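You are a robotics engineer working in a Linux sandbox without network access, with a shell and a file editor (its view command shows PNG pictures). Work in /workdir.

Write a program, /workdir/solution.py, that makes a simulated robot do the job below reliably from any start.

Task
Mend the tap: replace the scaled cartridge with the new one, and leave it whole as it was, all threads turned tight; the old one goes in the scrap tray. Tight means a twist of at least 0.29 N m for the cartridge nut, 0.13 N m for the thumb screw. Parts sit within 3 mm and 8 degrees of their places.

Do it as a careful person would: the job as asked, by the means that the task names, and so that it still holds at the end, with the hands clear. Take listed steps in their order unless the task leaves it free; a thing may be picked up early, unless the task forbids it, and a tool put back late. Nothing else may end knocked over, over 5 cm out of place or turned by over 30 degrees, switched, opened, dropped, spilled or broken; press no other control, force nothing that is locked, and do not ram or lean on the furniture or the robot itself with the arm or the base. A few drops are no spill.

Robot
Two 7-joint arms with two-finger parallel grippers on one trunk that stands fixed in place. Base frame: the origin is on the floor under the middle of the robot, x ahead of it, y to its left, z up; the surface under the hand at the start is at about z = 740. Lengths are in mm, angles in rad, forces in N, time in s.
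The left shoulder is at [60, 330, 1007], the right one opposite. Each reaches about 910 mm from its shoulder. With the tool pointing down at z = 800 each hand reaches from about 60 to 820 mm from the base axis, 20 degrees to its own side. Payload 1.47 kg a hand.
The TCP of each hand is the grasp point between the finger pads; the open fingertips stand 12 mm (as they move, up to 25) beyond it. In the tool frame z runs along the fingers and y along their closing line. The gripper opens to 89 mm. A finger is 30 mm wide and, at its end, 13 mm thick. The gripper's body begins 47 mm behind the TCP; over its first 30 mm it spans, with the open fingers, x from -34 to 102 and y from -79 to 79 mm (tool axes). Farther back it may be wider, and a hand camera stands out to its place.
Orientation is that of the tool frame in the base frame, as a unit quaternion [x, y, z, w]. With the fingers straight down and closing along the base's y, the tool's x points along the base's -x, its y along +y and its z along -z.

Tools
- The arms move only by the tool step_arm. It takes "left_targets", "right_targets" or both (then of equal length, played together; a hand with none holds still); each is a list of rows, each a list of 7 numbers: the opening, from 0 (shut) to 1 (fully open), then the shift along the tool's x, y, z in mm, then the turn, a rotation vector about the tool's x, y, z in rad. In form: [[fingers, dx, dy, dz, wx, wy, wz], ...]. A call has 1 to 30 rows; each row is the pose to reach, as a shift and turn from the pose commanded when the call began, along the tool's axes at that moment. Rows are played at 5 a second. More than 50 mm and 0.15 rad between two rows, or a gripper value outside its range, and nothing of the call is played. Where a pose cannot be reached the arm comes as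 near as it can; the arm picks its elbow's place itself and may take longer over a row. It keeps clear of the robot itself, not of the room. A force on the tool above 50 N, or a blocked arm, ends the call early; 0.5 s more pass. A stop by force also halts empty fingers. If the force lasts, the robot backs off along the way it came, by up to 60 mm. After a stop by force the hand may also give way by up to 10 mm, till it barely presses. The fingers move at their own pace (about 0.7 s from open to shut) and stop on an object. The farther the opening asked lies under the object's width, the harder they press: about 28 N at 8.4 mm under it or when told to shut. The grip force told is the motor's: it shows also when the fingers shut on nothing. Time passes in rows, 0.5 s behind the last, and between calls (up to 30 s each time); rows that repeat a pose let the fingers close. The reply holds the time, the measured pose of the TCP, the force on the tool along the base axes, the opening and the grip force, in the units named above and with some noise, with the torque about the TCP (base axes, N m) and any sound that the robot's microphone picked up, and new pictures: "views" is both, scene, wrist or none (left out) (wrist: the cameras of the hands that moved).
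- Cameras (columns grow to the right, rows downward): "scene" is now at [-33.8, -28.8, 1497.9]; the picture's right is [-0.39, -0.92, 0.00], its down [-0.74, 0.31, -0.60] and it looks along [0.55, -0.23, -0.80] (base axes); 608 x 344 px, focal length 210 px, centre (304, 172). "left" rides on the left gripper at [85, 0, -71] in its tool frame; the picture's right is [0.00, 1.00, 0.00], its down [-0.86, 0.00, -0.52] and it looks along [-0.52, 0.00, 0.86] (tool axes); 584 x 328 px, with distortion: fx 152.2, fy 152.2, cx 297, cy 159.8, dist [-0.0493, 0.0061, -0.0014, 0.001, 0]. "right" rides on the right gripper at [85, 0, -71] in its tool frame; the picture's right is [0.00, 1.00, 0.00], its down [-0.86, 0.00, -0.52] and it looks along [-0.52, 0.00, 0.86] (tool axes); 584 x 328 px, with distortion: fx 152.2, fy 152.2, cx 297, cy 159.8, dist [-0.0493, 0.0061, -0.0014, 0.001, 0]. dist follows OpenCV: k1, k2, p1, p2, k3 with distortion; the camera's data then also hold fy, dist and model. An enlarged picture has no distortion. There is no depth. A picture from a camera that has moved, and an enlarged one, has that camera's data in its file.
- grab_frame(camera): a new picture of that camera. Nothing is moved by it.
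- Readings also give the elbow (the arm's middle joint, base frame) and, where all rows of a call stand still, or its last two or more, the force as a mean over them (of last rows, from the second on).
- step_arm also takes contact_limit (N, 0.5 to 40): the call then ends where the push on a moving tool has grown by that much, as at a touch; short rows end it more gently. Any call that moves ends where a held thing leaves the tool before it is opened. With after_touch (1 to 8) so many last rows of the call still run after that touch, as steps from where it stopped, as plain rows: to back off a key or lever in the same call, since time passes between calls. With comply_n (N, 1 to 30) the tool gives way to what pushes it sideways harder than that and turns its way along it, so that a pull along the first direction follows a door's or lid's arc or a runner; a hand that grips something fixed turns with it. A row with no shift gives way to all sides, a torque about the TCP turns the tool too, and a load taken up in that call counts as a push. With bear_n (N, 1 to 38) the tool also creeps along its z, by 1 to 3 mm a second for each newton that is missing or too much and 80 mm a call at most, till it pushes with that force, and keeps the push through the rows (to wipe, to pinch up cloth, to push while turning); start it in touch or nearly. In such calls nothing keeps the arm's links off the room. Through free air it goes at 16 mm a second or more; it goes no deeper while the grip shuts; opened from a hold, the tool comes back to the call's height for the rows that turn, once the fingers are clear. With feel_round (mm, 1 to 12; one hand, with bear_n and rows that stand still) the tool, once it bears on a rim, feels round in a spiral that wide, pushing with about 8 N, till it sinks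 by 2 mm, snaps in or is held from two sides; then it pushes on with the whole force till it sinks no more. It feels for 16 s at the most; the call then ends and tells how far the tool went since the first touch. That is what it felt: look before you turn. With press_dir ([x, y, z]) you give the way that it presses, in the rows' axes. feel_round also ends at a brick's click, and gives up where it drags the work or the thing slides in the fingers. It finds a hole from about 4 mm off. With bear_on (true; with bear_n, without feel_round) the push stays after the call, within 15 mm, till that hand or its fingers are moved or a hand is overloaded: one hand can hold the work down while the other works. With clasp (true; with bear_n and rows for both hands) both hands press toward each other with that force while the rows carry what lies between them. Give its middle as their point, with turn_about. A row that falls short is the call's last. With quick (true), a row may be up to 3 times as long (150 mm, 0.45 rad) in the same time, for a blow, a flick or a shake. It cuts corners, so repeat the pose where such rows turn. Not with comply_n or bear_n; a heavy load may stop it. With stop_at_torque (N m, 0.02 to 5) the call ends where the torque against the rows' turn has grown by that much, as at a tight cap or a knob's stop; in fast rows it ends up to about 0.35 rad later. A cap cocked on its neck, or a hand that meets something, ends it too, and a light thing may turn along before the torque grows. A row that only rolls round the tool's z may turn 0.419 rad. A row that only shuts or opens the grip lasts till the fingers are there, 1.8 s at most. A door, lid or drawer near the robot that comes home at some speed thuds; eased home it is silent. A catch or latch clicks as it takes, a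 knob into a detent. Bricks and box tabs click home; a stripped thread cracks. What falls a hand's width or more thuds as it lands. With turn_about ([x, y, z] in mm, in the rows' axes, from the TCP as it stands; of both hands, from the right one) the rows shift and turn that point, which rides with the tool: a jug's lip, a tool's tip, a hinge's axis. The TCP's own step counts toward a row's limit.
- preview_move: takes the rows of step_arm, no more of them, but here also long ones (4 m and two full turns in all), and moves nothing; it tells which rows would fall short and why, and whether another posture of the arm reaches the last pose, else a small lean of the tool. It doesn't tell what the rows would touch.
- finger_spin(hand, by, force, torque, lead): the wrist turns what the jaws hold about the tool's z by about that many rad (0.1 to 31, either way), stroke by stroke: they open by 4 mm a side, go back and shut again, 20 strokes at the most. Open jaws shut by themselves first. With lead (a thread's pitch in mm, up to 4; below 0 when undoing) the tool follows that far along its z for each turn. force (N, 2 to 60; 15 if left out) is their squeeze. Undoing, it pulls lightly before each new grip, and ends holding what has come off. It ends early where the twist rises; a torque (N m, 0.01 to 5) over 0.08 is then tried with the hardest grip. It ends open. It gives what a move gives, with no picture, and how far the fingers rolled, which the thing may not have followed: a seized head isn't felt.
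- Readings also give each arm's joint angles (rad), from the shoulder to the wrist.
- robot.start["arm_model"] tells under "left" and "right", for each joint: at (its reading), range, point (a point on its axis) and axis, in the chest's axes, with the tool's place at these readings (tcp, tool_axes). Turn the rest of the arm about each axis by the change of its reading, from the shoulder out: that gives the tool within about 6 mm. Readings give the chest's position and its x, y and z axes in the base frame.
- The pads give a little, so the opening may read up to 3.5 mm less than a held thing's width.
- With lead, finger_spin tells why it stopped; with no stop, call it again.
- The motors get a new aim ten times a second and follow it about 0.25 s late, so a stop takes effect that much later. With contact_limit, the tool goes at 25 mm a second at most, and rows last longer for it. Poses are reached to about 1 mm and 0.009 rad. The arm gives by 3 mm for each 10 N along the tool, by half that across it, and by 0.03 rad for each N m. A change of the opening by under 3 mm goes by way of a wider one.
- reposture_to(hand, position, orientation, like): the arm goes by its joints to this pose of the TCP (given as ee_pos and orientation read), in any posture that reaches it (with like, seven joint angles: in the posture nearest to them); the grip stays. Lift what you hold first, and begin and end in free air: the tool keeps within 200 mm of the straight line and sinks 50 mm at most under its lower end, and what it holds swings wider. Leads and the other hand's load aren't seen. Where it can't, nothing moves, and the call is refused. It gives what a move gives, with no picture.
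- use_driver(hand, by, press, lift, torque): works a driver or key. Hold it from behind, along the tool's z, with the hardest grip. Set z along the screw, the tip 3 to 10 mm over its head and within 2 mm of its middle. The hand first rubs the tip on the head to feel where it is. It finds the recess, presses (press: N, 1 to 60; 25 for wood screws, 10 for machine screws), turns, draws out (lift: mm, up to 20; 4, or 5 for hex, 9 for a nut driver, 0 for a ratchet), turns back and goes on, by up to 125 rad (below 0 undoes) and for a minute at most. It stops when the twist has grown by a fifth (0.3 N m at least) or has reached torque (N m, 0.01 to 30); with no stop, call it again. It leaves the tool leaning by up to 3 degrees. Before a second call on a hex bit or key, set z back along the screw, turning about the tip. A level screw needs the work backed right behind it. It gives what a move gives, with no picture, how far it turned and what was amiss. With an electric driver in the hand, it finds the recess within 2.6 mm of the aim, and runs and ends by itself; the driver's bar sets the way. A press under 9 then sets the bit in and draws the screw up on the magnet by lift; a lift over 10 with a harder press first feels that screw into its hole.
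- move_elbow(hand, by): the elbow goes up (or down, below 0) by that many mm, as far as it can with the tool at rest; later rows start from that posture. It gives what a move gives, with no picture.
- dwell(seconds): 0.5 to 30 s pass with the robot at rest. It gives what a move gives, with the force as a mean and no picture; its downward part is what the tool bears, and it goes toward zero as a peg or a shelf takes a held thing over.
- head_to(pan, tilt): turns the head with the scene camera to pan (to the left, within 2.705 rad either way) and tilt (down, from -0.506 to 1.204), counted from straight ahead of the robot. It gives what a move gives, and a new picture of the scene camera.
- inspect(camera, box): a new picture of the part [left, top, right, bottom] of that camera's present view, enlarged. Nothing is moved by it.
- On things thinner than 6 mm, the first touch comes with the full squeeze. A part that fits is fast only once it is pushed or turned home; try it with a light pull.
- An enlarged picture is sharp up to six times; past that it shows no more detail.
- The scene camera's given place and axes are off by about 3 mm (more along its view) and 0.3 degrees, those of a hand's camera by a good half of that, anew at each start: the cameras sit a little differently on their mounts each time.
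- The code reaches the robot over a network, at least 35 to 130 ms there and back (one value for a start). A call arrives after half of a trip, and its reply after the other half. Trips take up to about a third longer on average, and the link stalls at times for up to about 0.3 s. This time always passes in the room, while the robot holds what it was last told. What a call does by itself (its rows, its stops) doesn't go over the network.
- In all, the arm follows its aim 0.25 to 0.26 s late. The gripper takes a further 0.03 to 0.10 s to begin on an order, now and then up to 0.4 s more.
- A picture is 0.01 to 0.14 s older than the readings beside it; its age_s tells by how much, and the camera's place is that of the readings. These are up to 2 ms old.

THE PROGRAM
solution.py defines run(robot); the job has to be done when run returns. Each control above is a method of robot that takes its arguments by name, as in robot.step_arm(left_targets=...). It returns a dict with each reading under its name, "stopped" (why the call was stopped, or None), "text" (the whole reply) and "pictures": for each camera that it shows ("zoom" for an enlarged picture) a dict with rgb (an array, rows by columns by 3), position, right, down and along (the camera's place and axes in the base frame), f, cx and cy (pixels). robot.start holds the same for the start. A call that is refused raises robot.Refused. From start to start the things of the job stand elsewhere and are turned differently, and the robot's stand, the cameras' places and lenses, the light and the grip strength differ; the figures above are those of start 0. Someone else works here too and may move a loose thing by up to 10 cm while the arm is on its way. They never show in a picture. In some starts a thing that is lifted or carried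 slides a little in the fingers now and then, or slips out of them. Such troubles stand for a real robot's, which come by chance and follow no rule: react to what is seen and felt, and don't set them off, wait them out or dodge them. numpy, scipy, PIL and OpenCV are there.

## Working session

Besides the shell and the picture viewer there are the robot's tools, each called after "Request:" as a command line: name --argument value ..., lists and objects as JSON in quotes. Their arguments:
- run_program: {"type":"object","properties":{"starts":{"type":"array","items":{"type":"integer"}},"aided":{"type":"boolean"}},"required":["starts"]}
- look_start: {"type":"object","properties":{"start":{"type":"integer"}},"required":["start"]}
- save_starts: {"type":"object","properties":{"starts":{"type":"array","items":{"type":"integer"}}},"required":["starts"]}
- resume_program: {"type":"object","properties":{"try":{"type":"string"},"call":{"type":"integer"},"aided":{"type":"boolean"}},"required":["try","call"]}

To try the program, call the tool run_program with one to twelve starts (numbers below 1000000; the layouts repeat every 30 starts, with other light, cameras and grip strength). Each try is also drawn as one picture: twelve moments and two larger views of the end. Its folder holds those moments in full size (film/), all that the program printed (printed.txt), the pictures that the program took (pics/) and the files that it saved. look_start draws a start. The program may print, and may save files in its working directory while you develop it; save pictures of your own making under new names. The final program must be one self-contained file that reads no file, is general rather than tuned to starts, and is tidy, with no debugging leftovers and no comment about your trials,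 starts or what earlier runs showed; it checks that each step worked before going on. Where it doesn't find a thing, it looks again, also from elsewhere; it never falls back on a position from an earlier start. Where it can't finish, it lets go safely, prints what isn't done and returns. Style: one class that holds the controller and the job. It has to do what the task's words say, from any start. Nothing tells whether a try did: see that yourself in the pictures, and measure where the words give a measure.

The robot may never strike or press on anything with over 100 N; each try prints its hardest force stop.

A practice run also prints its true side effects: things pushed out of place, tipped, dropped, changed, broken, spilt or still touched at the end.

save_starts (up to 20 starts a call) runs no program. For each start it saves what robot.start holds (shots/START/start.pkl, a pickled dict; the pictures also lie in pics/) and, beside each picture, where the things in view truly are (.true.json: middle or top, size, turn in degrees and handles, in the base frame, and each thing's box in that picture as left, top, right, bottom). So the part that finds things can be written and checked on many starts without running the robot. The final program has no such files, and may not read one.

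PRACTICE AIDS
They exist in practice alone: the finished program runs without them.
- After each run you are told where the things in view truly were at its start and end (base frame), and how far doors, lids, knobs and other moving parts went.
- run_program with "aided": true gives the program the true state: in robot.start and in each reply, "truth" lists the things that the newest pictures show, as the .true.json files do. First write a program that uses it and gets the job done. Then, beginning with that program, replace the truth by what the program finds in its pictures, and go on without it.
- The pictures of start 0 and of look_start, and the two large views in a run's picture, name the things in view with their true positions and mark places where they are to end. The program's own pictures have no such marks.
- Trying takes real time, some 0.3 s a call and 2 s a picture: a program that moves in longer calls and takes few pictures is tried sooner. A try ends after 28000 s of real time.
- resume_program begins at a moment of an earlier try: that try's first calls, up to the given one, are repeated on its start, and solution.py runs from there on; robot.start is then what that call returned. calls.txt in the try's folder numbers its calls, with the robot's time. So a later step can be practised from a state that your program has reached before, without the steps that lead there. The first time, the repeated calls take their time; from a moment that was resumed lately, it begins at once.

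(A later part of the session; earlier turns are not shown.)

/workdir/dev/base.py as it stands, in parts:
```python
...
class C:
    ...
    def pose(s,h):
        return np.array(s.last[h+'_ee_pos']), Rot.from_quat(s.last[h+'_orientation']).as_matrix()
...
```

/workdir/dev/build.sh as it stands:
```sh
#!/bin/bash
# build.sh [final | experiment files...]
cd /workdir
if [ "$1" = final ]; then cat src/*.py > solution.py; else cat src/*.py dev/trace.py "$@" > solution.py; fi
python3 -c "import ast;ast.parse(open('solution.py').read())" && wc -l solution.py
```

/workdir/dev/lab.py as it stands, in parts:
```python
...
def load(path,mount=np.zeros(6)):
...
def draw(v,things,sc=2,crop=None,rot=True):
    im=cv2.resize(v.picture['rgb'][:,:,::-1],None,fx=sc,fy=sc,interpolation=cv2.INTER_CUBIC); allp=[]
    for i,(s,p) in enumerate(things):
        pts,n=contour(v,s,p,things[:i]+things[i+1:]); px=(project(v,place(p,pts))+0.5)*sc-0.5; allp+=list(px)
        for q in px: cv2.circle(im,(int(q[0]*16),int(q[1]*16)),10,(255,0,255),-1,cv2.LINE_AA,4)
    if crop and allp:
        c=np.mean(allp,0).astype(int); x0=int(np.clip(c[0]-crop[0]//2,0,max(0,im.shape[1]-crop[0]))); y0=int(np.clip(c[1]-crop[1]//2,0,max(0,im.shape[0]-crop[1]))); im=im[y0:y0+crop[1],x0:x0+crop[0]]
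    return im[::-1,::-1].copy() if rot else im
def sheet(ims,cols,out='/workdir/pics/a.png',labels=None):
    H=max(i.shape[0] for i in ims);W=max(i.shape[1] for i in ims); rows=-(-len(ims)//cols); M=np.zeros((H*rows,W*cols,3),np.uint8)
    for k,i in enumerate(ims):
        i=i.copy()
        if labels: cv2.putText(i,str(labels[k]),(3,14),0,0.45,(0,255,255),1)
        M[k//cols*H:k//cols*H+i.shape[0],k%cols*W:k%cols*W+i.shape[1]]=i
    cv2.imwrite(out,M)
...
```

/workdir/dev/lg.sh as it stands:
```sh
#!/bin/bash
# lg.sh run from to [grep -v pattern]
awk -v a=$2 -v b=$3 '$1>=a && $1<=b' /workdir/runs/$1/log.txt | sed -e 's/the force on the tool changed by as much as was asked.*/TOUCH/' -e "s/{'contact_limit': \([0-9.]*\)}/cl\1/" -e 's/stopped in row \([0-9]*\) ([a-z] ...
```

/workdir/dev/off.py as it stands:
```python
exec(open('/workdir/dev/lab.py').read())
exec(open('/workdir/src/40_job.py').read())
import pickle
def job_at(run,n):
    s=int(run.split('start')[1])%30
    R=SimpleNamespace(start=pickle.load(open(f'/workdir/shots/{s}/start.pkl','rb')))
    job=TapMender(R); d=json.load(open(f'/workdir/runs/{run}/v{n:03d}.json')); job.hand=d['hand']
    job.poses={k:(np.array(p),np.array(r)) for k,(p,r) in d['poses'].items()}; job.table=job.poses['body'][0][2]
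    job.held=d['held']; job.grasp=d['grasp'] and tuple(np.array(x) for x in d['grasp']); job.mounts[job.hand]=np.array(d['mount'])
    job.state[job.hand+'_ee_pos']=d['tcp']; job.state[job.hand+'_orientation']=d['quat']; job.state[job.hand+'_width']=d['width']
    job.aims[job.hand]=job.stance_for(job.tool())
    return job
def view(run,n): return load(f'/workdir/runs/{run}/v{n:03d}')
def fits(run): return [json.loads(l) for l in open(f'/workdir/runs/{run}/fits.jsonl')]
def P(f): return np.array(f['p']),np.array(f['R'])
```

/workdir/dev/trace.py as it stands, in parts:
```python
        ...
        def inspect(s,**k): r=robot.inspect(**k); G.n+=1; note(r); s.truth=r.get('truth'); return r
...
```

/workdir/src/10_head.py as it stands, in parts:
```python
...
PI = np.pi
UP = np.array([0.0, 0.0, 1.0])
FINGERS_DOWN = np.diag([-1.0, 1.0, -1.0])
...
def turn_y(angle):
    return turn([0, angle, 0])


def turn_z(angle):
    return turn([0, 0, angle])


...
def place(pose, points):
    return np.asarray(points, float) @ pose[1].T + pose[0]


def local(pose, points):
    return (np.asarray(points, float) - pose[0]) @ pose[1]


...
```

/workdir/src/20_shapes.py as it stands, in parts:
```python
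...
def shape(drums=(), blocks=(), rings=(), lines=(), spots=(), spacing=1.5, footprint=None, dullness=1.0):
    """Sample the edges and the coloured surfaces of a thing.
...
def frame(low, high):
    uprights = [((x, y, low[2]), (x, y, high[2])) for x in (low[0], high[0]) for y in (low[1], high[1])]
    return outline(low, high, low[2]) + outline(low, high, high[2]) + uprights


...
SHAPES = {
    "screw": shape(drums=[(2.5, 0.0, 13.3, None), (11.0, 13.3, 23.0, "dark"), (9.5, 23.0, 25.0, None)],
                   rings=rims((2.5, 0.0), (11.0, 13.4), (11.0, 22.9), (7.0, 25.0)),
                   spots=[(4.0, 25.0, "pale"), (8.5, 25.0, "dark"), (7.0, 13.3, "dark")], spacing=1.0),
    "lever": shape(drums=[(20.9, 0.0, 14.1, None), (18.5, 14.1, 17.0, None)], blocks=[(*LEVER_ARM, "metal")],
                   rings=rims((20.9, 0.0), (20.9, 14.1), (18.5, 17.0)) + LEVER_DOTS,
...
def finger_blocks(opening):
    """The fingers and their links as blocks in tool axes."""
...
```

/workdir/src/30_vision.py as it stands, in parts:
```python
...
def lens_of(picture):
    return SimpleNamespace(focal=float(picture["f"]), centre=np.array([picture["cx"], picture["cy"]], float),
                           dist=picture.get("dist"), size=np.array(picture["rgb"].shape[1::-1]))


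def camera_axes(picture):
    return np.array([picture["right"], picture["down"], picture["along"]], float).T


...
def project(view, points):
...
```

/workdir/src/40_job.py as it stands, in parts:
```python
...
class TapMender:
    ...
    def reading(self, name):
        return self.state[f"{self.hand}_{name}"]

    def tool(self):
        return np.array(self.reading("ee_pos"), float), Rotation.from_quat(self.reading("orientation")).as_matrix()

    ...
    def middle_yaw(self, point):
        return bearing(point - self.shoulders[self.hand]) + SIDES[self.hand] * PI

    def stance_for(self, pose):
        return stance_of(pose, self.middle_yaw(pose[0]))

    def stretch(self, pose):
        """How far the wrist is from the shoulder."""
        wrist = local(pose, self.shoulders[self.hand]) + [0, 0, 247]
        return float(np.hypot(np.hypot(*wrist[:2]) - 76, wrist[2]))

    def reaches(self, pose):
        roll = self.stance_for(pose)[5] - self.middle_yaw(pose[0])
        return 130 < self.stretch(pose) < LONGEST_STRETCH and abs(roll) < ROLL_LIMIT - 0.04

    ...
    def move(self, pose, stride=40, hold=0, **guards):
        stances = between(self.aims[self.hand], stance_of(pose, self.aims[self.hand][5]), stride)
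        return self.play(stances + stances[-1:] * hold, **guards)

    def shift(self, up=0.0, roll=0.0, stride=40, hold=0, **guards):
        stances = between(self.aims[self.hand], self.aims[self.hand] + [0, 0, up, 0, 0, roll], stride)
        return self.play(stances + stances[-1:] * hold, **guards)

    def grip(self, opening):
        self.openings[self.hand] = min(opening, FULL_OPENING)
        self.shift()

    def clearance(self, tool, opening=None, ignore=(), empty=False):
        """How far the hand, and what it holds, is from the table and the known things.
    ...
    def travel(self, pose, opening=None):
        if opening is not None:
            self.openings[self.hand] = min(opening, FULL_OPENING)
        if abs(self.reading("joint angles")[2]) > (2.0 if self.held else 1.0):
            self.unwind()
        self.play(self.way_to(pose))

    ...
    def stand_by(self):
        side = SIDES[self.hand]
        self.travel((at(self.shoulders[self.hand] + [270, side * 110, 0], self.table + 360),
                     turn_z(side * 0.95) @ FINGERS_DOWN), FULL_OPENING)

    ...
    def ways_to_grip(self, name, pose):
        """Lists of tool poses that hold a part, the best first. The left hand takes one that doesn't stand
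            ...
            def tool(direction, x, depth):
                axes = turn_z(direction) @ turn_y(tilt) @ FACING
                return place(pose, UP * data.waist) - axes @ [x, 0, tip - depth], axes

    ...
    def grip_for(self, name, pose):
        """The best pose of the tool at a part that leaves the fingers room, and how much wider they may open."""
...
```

View /workdir/pics/a.png

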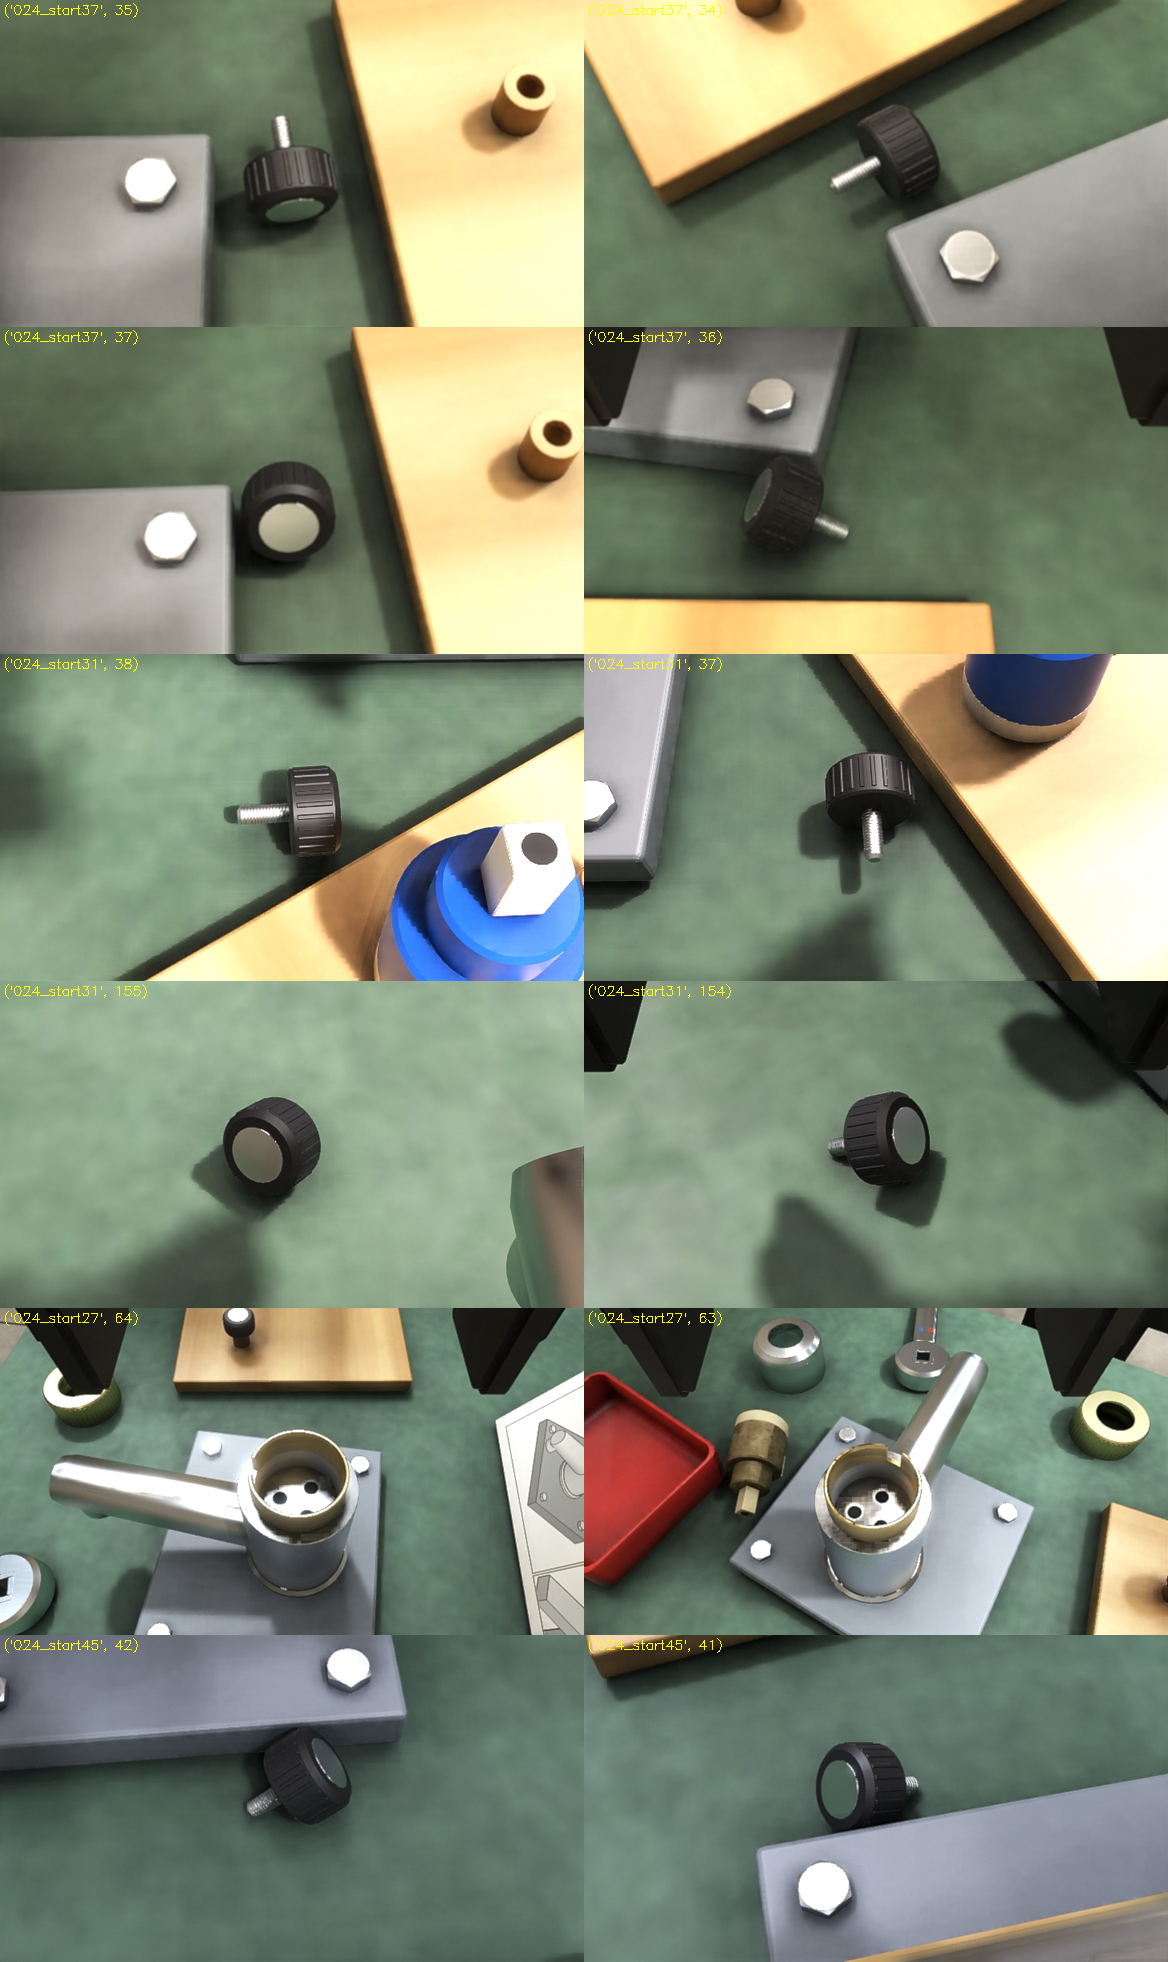

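```bash
cd /workdir && W=200 dev/lg.sh 024_start31 340 405 | cut -c1-200 | head -60; echo ....;  W=200 dev/lg.sh 024_start31 848 860
```

```text
 340 . 11 l [496.5 -138.1 843.4] t0.01 y4.92 [1.2 0.8 -0.6 1.4 0.5 1.1 2.3] F [0.3, -0.7, 1.0] Mz -0.02 w 89.0 0.2 
 340 any screw [v46 v45] [([508.5 -135.2 749.9] ln1.52 x-1.41 z-2.85) 0.57] ERR[-0.5 -0.9 -0.5] t87/90 dyaw 82 6.0s
 340 < examine [([508.5 -135.2 749.9] ln1.52 x-1.41 z-2.85) 0.57] ERR[-0.5 -0.9 -0.5] t87/90 dyaw 82
 340 < locate ([508.5 -135.2 749.9] ln1.52 x-1.41 z-2.85) ERR[-0.5 -0.9 -0.5] t87/90 dyaw 82
 340 > pick_up l screw ([508.5 -135.2 749.9] ln1.52 x-1.41 z-2.85)
 352 . 24 l [470.8 -145.9 791.3] t0.60 y0.30 [1.1 0.7 -0.1 1.7 -0.7 0.8 -1.3] F [-0.6, -0.7, 0.5] Mz 0.01 w 37.7 0.0 
 354 . 5 l [483.5 -142.9 772. ] t0.60 y0.30 [1.1 0.7 -0.2 1.7 -0.8 0.7 -1.3] F [-0.1, 0.2, -0.9] Mz -0.01 w 37.7 0.1 cl5 
 355 . 1 l [483.4 -142.8 772. ] t0.60 y0.29 [1.1 0.7 -0.2 1.7 -0.8 0.7 -1.3] F [-0.5, 0.1, -0.1] Mz 0.04 w 21.5 27.9 
 355 > lift l
 356 . 3 l [482.9 -142.7 786.1] t0.59 y0.29 [1.1 0.7 -0.1 1.7 -0.7 0.7 -1.3] F [-0.5, -0.4, -0.8] Mz 0.01 w 21.5 27.8 cl35 
 356 > park l
 356 > put_in_socket l
 363 . 30 l [585.9 101.9 813.9] t0.92 y3.11 [1. 0.5 -0.6 2.1 -2.3 0.3 2.8] F [0.4, -0.2, 0.3] Mz 0.03 w 21.5 27.8 
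 363 > find_socket l v47
 363 spot socket [v47] 1 [([607. 101.9 753.9] ln0.00 x0.00 z3.12) 0.21] 0.4s
 371 . 30 l [373.2 62.1 1149.9] t0.06 y0.06 [1.2 -0.2 -0.4 1.8 -0.1 1.6 -2.3] F [-0.1, 1.2, -0.7] Mz -0.02 w 21.5 27.6 
 372 . 3 l [359.5 60.2 1149.5] t0.00 y0.00 [1.2 -0.2 -0.4 1.7 -0.1 1.6 -2.3] F [0.1, -0.8, 0.2] Mz -0.01 w 21.5 27.8 
 372 spot board [v48] 32 [([602.9 182.5 739.9] ln0.00 x2.10 z0.93) 0.74] ERR[-2.1 0.5 0.4] t0/0 dyaw -89 age 1 0.6s
 372 spot board [v48] 32 [([632.6 -534. 740. ] ln0.00 x-3.13 z-1.12) 0.47] ERR[27.6 -716. 0.5] t0/0 dyaw -29 age 1 0.6s
 372 spot board [v48] 32 [([551.2 -527.9 740. ] ln0.00 x3.08 z-1.23) 0.18] ERR[-53.8 -709.9 0.5] t0/0 dyaw -33 age 1 0.5s
 372 spot socket [v49] 1 [([600.8 250.6 753.9] ln0.00 x-0.00 z-1.46) 0.01] 0.2s
 372 spot socket [v50] 1 [([607. 102. 753.9] ln0.00 x0.00 z-2.95) 0.57] 0.2s
 372 < find_socket False 
 382 . 30 l [586.6 102.6 814.9] t0.93 y2.31 [0.5 0.4 -0. 2.2 -2.3 0.4 1.8] F [0.2, 0.2, 0.4] Mz 0.0 w 21.5 27.6 
 383 . 3 l [586.1 103. 814.5] t0.93 y3.12 [0.4 0.4 0.1 2.2 -2.2 0.5 2.5] F [0.1, 0.1, 0.0] Mz -0.01 w 21.5 27.4 
 383 > find_socket l v51
 383 spot socket [v51] 1 [([607.1 101.9 753.9] ln0.00 x0.00 z-2.82) 0.21] 0.3s
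 391 . 30 l [374. 62.7 1149.9] t0.06 y0.07 [1.2 -0.2 -0.4 1.8 -0.1 1.6 -2.3] F [0.1, -1.0, -0.5] Mz -0.01 w 21.5 27.7 
 392 . 3 l [359.7 59.9 1149.6] t0.00 y0.00 [1.2 -0.2 -0.4 1.7 -0.1 1.6 -2.3] F [0.6, -0.4, -0.5] Mz 0.01 w 21.5 28.2 
 392 spot board [v52] 32 [([602.9 182.9 739.9] ln0.00 x2.10 z0.92) 0.75] ERR[-2.1 0.9 0.4] t0/0 dyaw -89 age 1 0.5s
 392 spot board [v52] 32 [([633.7 -534.2 740. ] ln0.00 x-3.13 z-0.73) 0.46] ERR[28.7 -716.2 0.5] t0/0 dyaw -29 age 1 0.4s
 392 spot board [v52] 32 [([552.5 -527.5 740. ] ln0.00 x3.08 z-2.91) 0.17] ERR[-52.5 -709.5 0.5] t0/0 dyaw -33 age 1 0.3s
 392 spot socket [v53] 1 [([601.5 251. 753.9] ln0.00 x-0.00 z0.45) 0.01] 0.2s
 392 spot socket [v54] 1 [([607.4 102.1 753.9] ln0.00 x-0.00 z-2.16) 0.55] 0.2s
 392 < find_socket False 
 401 . 30 l [587.4 104. 814.7] t0.93 y2.31 [0.5 0.4 -0. 2.2 -2.3 0.4 1.8] F [-0.5, 0.8, 1.0] Mz 0.01 w 21.5 27.7 
 402 . 3 l [587.6 102.8 815.3] t0.93 y3.12 [0.4 0.4 0.1 2.2 -2.2 0.5 2.5] F [0.5, -0.7, -0.1] Mz 0.02 w 21.5 27.4 
 402 > find_socket l v55
 402 spot socket [v55] 1 [([608.5 102.1 753.9] ln0.00 x0.00 z-2.07) 0.22] 0.3s
....
 848 . 16 l [493.5 -94. 845.5] t0.00 y3.02 [1.3 0.7 -0.6 1.6 0.5 1. 0.4] F [0.6, -0.2, 0.1] Mz -0.01 w 88.6 0.1 
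 848 any screw [v145 v144] [([486.4 -86.4 741.3] ln0.95 x-1.19 z-0.79) 0.60] ERR[0.6 -0.6 0.6] t54/56 dyaw -52 4.1s
 848 < examine [([486.4 -86.4 741.3] ln0.95 x-1.19 z-0.79) 0.60] ERR[0.6 -0.6 0.6] t54/56 dyaw -52
 848 < locate ([486.4 -86.4 741.3] ln0.95 x-1.19 z-0.79) ERR[0.6 -0.6 0.6] t54/56 dyaw -52
 848 > pick_up l screw ([486.4 -86.4 741.3] ln0.95 x-1.19 z-0.79)
 855 . 9 l [499.3 -99. 796.2] t0.00 y2.36 [1.2 0.7 -0.5 1.6 0.4 0.9 -0.2] F [-0.3, -0.7, 0.7] Mz -0.01 w 30.0 0.1 
 856 . 6 l [498.9 -100.1 789.4] t0.00 y2.36 [1.1 0.8 -0.5 1.6 0.4 0.9 -0.2] F [-1.0, -1.2, 1.3] Mz -0.03 w 29.5 0.1 cl5 r4 TOUCH
 857 . 1 l [499.7 -99.5 791.1] t0.00 y2.36 [1.1 0.8 -0.5 1.6 0.4 0.9 -0.2] F [-0.3, -2.4, 0.3] Mz -0.04 w 29.5 0.0 
 858 . 1 l [499.7 -99.4 791. ] t0.00 y2.36 [1.1 0.8 -0.5 1.6 0.4 0.9 -0.2] F [1.0, -0.1, -0.1] Mz -0.02 w 0.0 23.2 
 858 ! pick_up RuntimeError('the fingers did not close on the thumb screw')
 858 ! set_aside RuntimeError('the fingers did not close on the thumb screw')
 858 > make_safe l
 859 . 1 l [499.6 -99.5 791.1] t0.00 y2.36 [1.1 0.8 -0.5 1.6 0.4 0.9 -0.2] F [0.2, 0.1, -0.1] Mz 0.06 w 30.1 0.1 
```

```bash
cd /workdir && cat > dev/t16.py <<'EOF'
exec(open('/workdir/dev/off.py').read())
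run='024_start31'; F=fits(run); ims=[]
for n in (47,49,50,51):
    v=view(run,n); f=[x for x in F if n in x['views'] and x['name']=='socket'][0]
    ims+=[draw(v,[],1),draw(v,[(SHAPES['socket'],P(f))],1)]
sheet(ims,2)
job=job_at(run,145); f=[x for x in F if 145 in x['views']][-1]; pose=P(f); print(pose[0],{k:p[0] for k,p in job.poses.items()})
job.poses['screw']=pose
for tools in job.ways_to_grip('screw',pose):
    for t in tools[:3]+tools[-2:]: print(t[0],job.reaches(t),job.stretch(t),job.stance_for(t)[5]-job.middle_yaw(t[0]),job.clearance(t,22,('screw',)),job.clearance(t,38,('screw',)))
print(job.grip_for('screw',pose))
EOF
python3 dev/t16.py
```

```text
[497.91 -90.23 734.15] {'body': array([646.91, -49.68, 739.95]), 'lever': array([646.91, -49.68, 864.95]), 'dome': array([646.91, -49.68, 827.95]), 'nut': array([646.91, -49.68, 831.95]), 'old': array([646.91, -49.68, 814.95]), 'leaflet': array([806.39, -83.36, 740.  ]), 'tray': array([ 671.52, -240.19,  739.97]), 'board': array([602.97, 182.73, 739.94]), 'socket': array([607.29, 102.31, 753.94]), 'new': array([641.46, 115.68, 753.39])}
[ 494.71 -104.23  771.7 ] True 591.4965091660897 0.6540705862017111 -1.1824870306734283 -3.23809946190795
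[ 494.71 -104.23  771.7 ] True 591.4965091660896 0.3922711984025615 -1.4913185981722563 -3.519151009153802
[ 494.71 -104.23  771.7 ] True 591.4965091660895 0.9158699740008602 -2.0268189861247947 -3.9163719355514104
[ 494.24 -106.32  777.3 ] True 592.9821907481341 -2.746372830189472 4.113051855852177 2.0852194448706314
[ 494.24 -106.32  777.3 ] True 592.982190748134 -2.4845734423903223 4.421883423351005 2.3662709921164833
((array([ 494.48, -105.28,  774.5 ]), array([[ 0.14, -0.99,  0.08],
       [-0.93, -0.11,  0.35],
       [-0.33, -0.12, -0.93]])), 16)
```

View /workdir/pics/a.png

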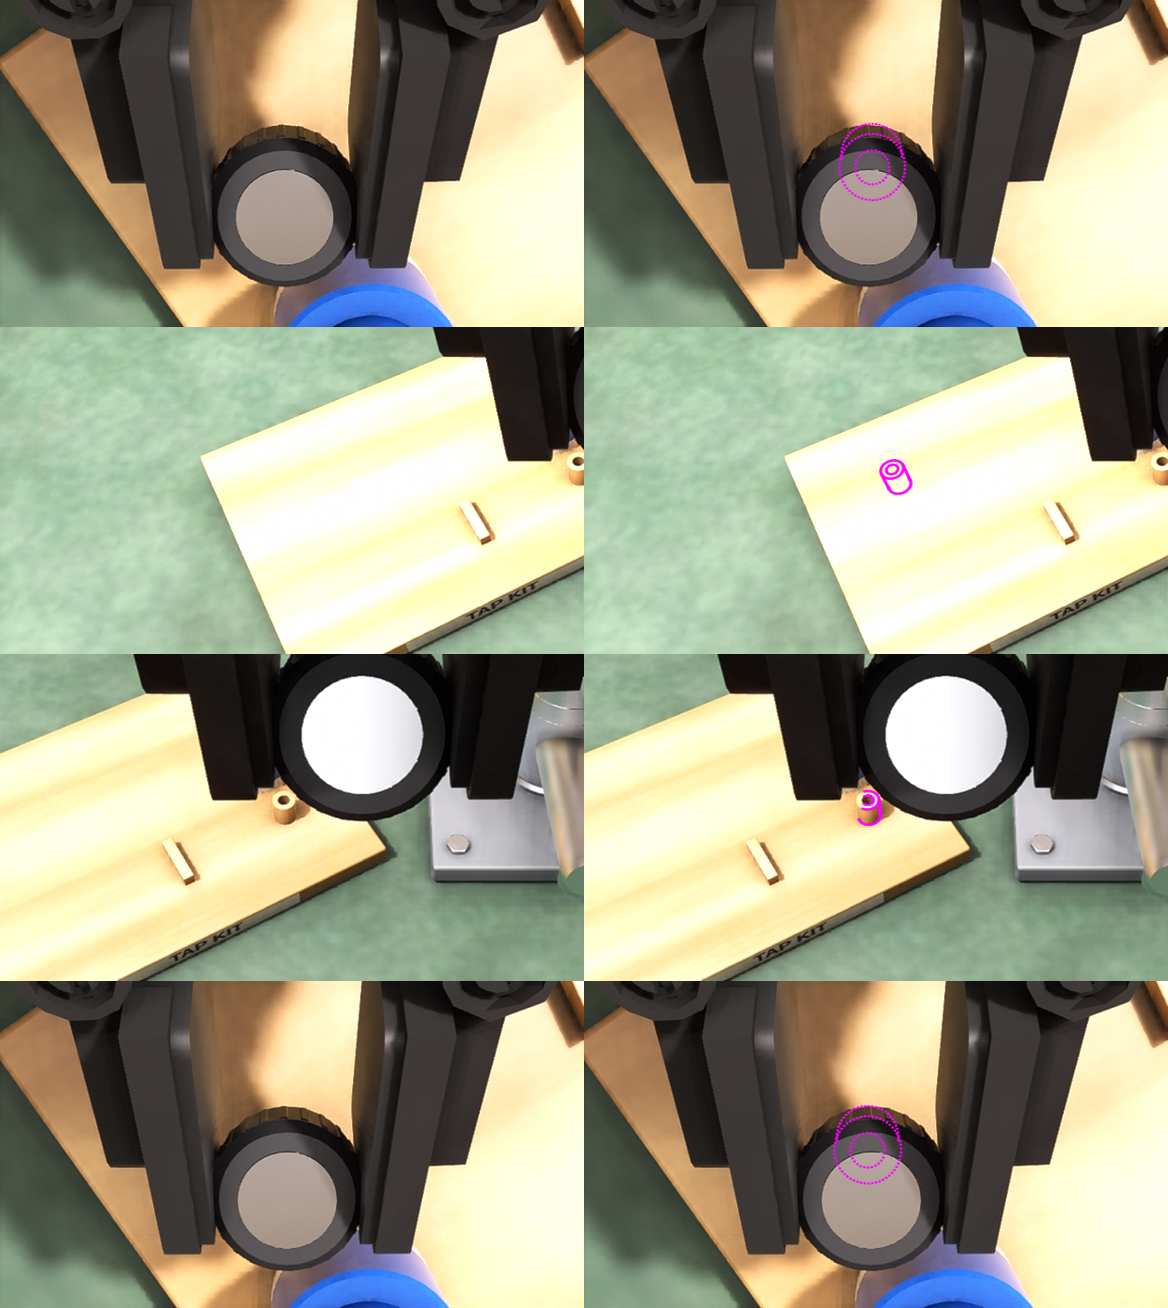

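```bash
cd /workdir && cat > dev/t16.py <<'EOF'
exec(open('/workdir/dev/off.py').read())
ims=[]
B=((0,-13,35),(115,13,90)); S=shape(blocks=[],lines=frame(*B)) if 0 else shape(drums=[(1,0,1,None)],lines=frame(*B),spacing=3)
for run,n in (('024_start29',122),('024_start27',64),('024_start27',63),('024_start29',119),('024_start31',6),('024_start31',3),('024_start31',2),('024_start31',5)):
    v=view(run,n); job=job_at(run,max(n,20)); ims.append(draw(v,[(S,job.poses['body'])],1))
sheet(ims,2)
EOF
python3 dev/t16.py
```

```text
(no output)
```

View /workdir/pics/a.png

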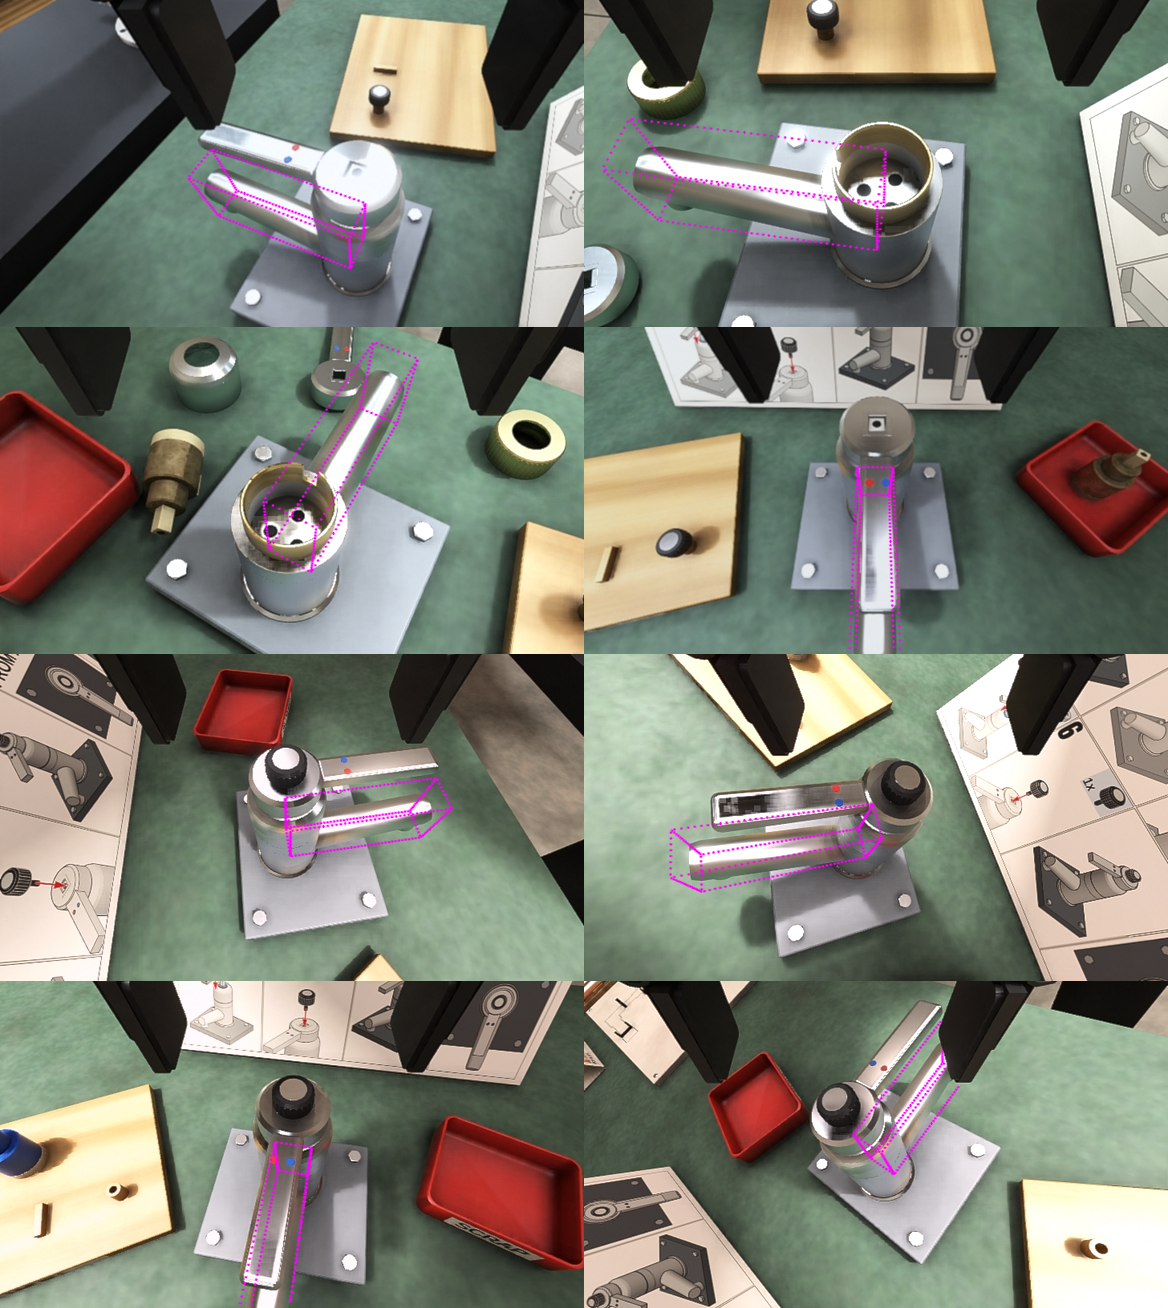

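```bash
cd /workdir && cat > dev/e10.py <<'EOF'


def experiment(job):
    import pickle
    job.hand='right'; job.stand_by(); job.hand='left'
    # tool z to the right, closing line upright-ish, facing the scene camera
    cam=np.array(job.robot.start['pictures']['scene']['position'])
    job.travel((np.array([400.,60,1150]),turn_z(0)@FINGERS_DOWN))
    job.move((np.array([480.,0,1200]),turn_y(-0.9)@turn_z(0)@FINGERS_DOWN))
    job.robot.head_to(pan=0.0,tilt=0.55)
    job.move((np.array([400.,0,1200]),turn_z(PI/2)@turn_y(0.0)@turn_z(-PI/2)@FINGERS_DOWN))
    job.shift(roll=PI)
    out=[]
    for w in (0,22,38,60,88.7):
        job.grip(w); p=job.robot.grab_frame(camera='scene')['pictures']['scene']
        l=lens_of(p); l.camera=(np.array(p['position']),camera_axes(p)); c=project(l,place(job.tool(),UP*-30))
        z=job.robot.inspect(camera='scene',box=[int(c[0]-64),int(c[1]-36),int(c[0]+64),int(c[1]+36)])['pictures']['zoom']
        out.append((z,job.tool(),job.reading('width')))
    pickle.dump(out,open('hand.pkl','wb'))
EOF
dev/build.sh dev/e10.py
```

```text
1777 solution.py
```

Request:
run_program --starts '[0]' --aided true

```text
start 0: the program ran to its end; ended at 22 s after 21 calls; force stops 0; side effects: none; picture: runs/028_start0/film.png
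truly, at the start (base frame, mm): new cartridge middle [517.0, 55.0, 787.0], turned -41.0 degrees; tap lever middle [513.0, -100.0, 873.0], turned -90.0 degrees; cover dome middle [547.0, -100.0, 846.0], turned -90.0 degrees; thumb screw middle [547.0, -100.0, 881.0], turned -90.0 degrees; scrap top [562.0, -363.0, 744.0], turned -105.0 degrees; scrap tray middle [562.0, -363.0, 755.0], turned -105.0 degrees; mixer tap middle [512.0, -100.0, 790.0], turned -90.0 degrees
truly, at the end (base frame, mm): new cartridge middle [517.0, 55.0, 787.0], turned -41.0 degrees; tap lever middle [513.0, -100.0, 873.0], turned -90.0 degrees; cover dome middle [547.0, -100.0, 846.0], turned -90.0 degrees; thumb screw middle [547.0, -100.0, 881.0], turned -90.0 degrees; scrap top [562.0, -363.0, 744.0], turned -105.0 degrees; scrap tray middle [562.0, -363.0, 755.0], turned -105.0 degrees
t 21 cpu 0 pics 0
```

```bash
cd /workdir && cat > dev/t18.py <<'EOF'
exec(open('/workdir/dev/lab.py').read())
import pickle
ims=[]
for z,T,w in pickle.load(open('runs/028_start0/hand.pkl','rb')):
    l=lens_of(z); l.camera=(np.array(z['position']),camera_axes(z))
    im=(np.sqrt(z['rgb'][:,:,::-1]/255)*255).astype(np.uint8).copy()
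    for b in finger_blocks(w)+[((-34,-45,-100),(34,45,-47))]:
        for a,c in frame(*b):
            p,q=project(l,place(T,np.array([a,c],float))).astype(int); cv2.line(im,tuple(map(int,p)),tuple(map(int,q)),(255,0,255),1)
    ims+=[(np.sqrt(z['rgb'][:,:,::-1]/255)*255).astype(np.uint8),im]; print(local(T,l.camera[0]))
sheet(ims,2)
EOF
python3 dev/t18.py
```

```text
[-410.68   -1.02 -330.45]
[-410.58   -1.02 -330.44]
[-410.68   -1.02 -330.45]
[-410.58   -1.02 -330.44]
[-410.58   -1.02 -330.44]
```

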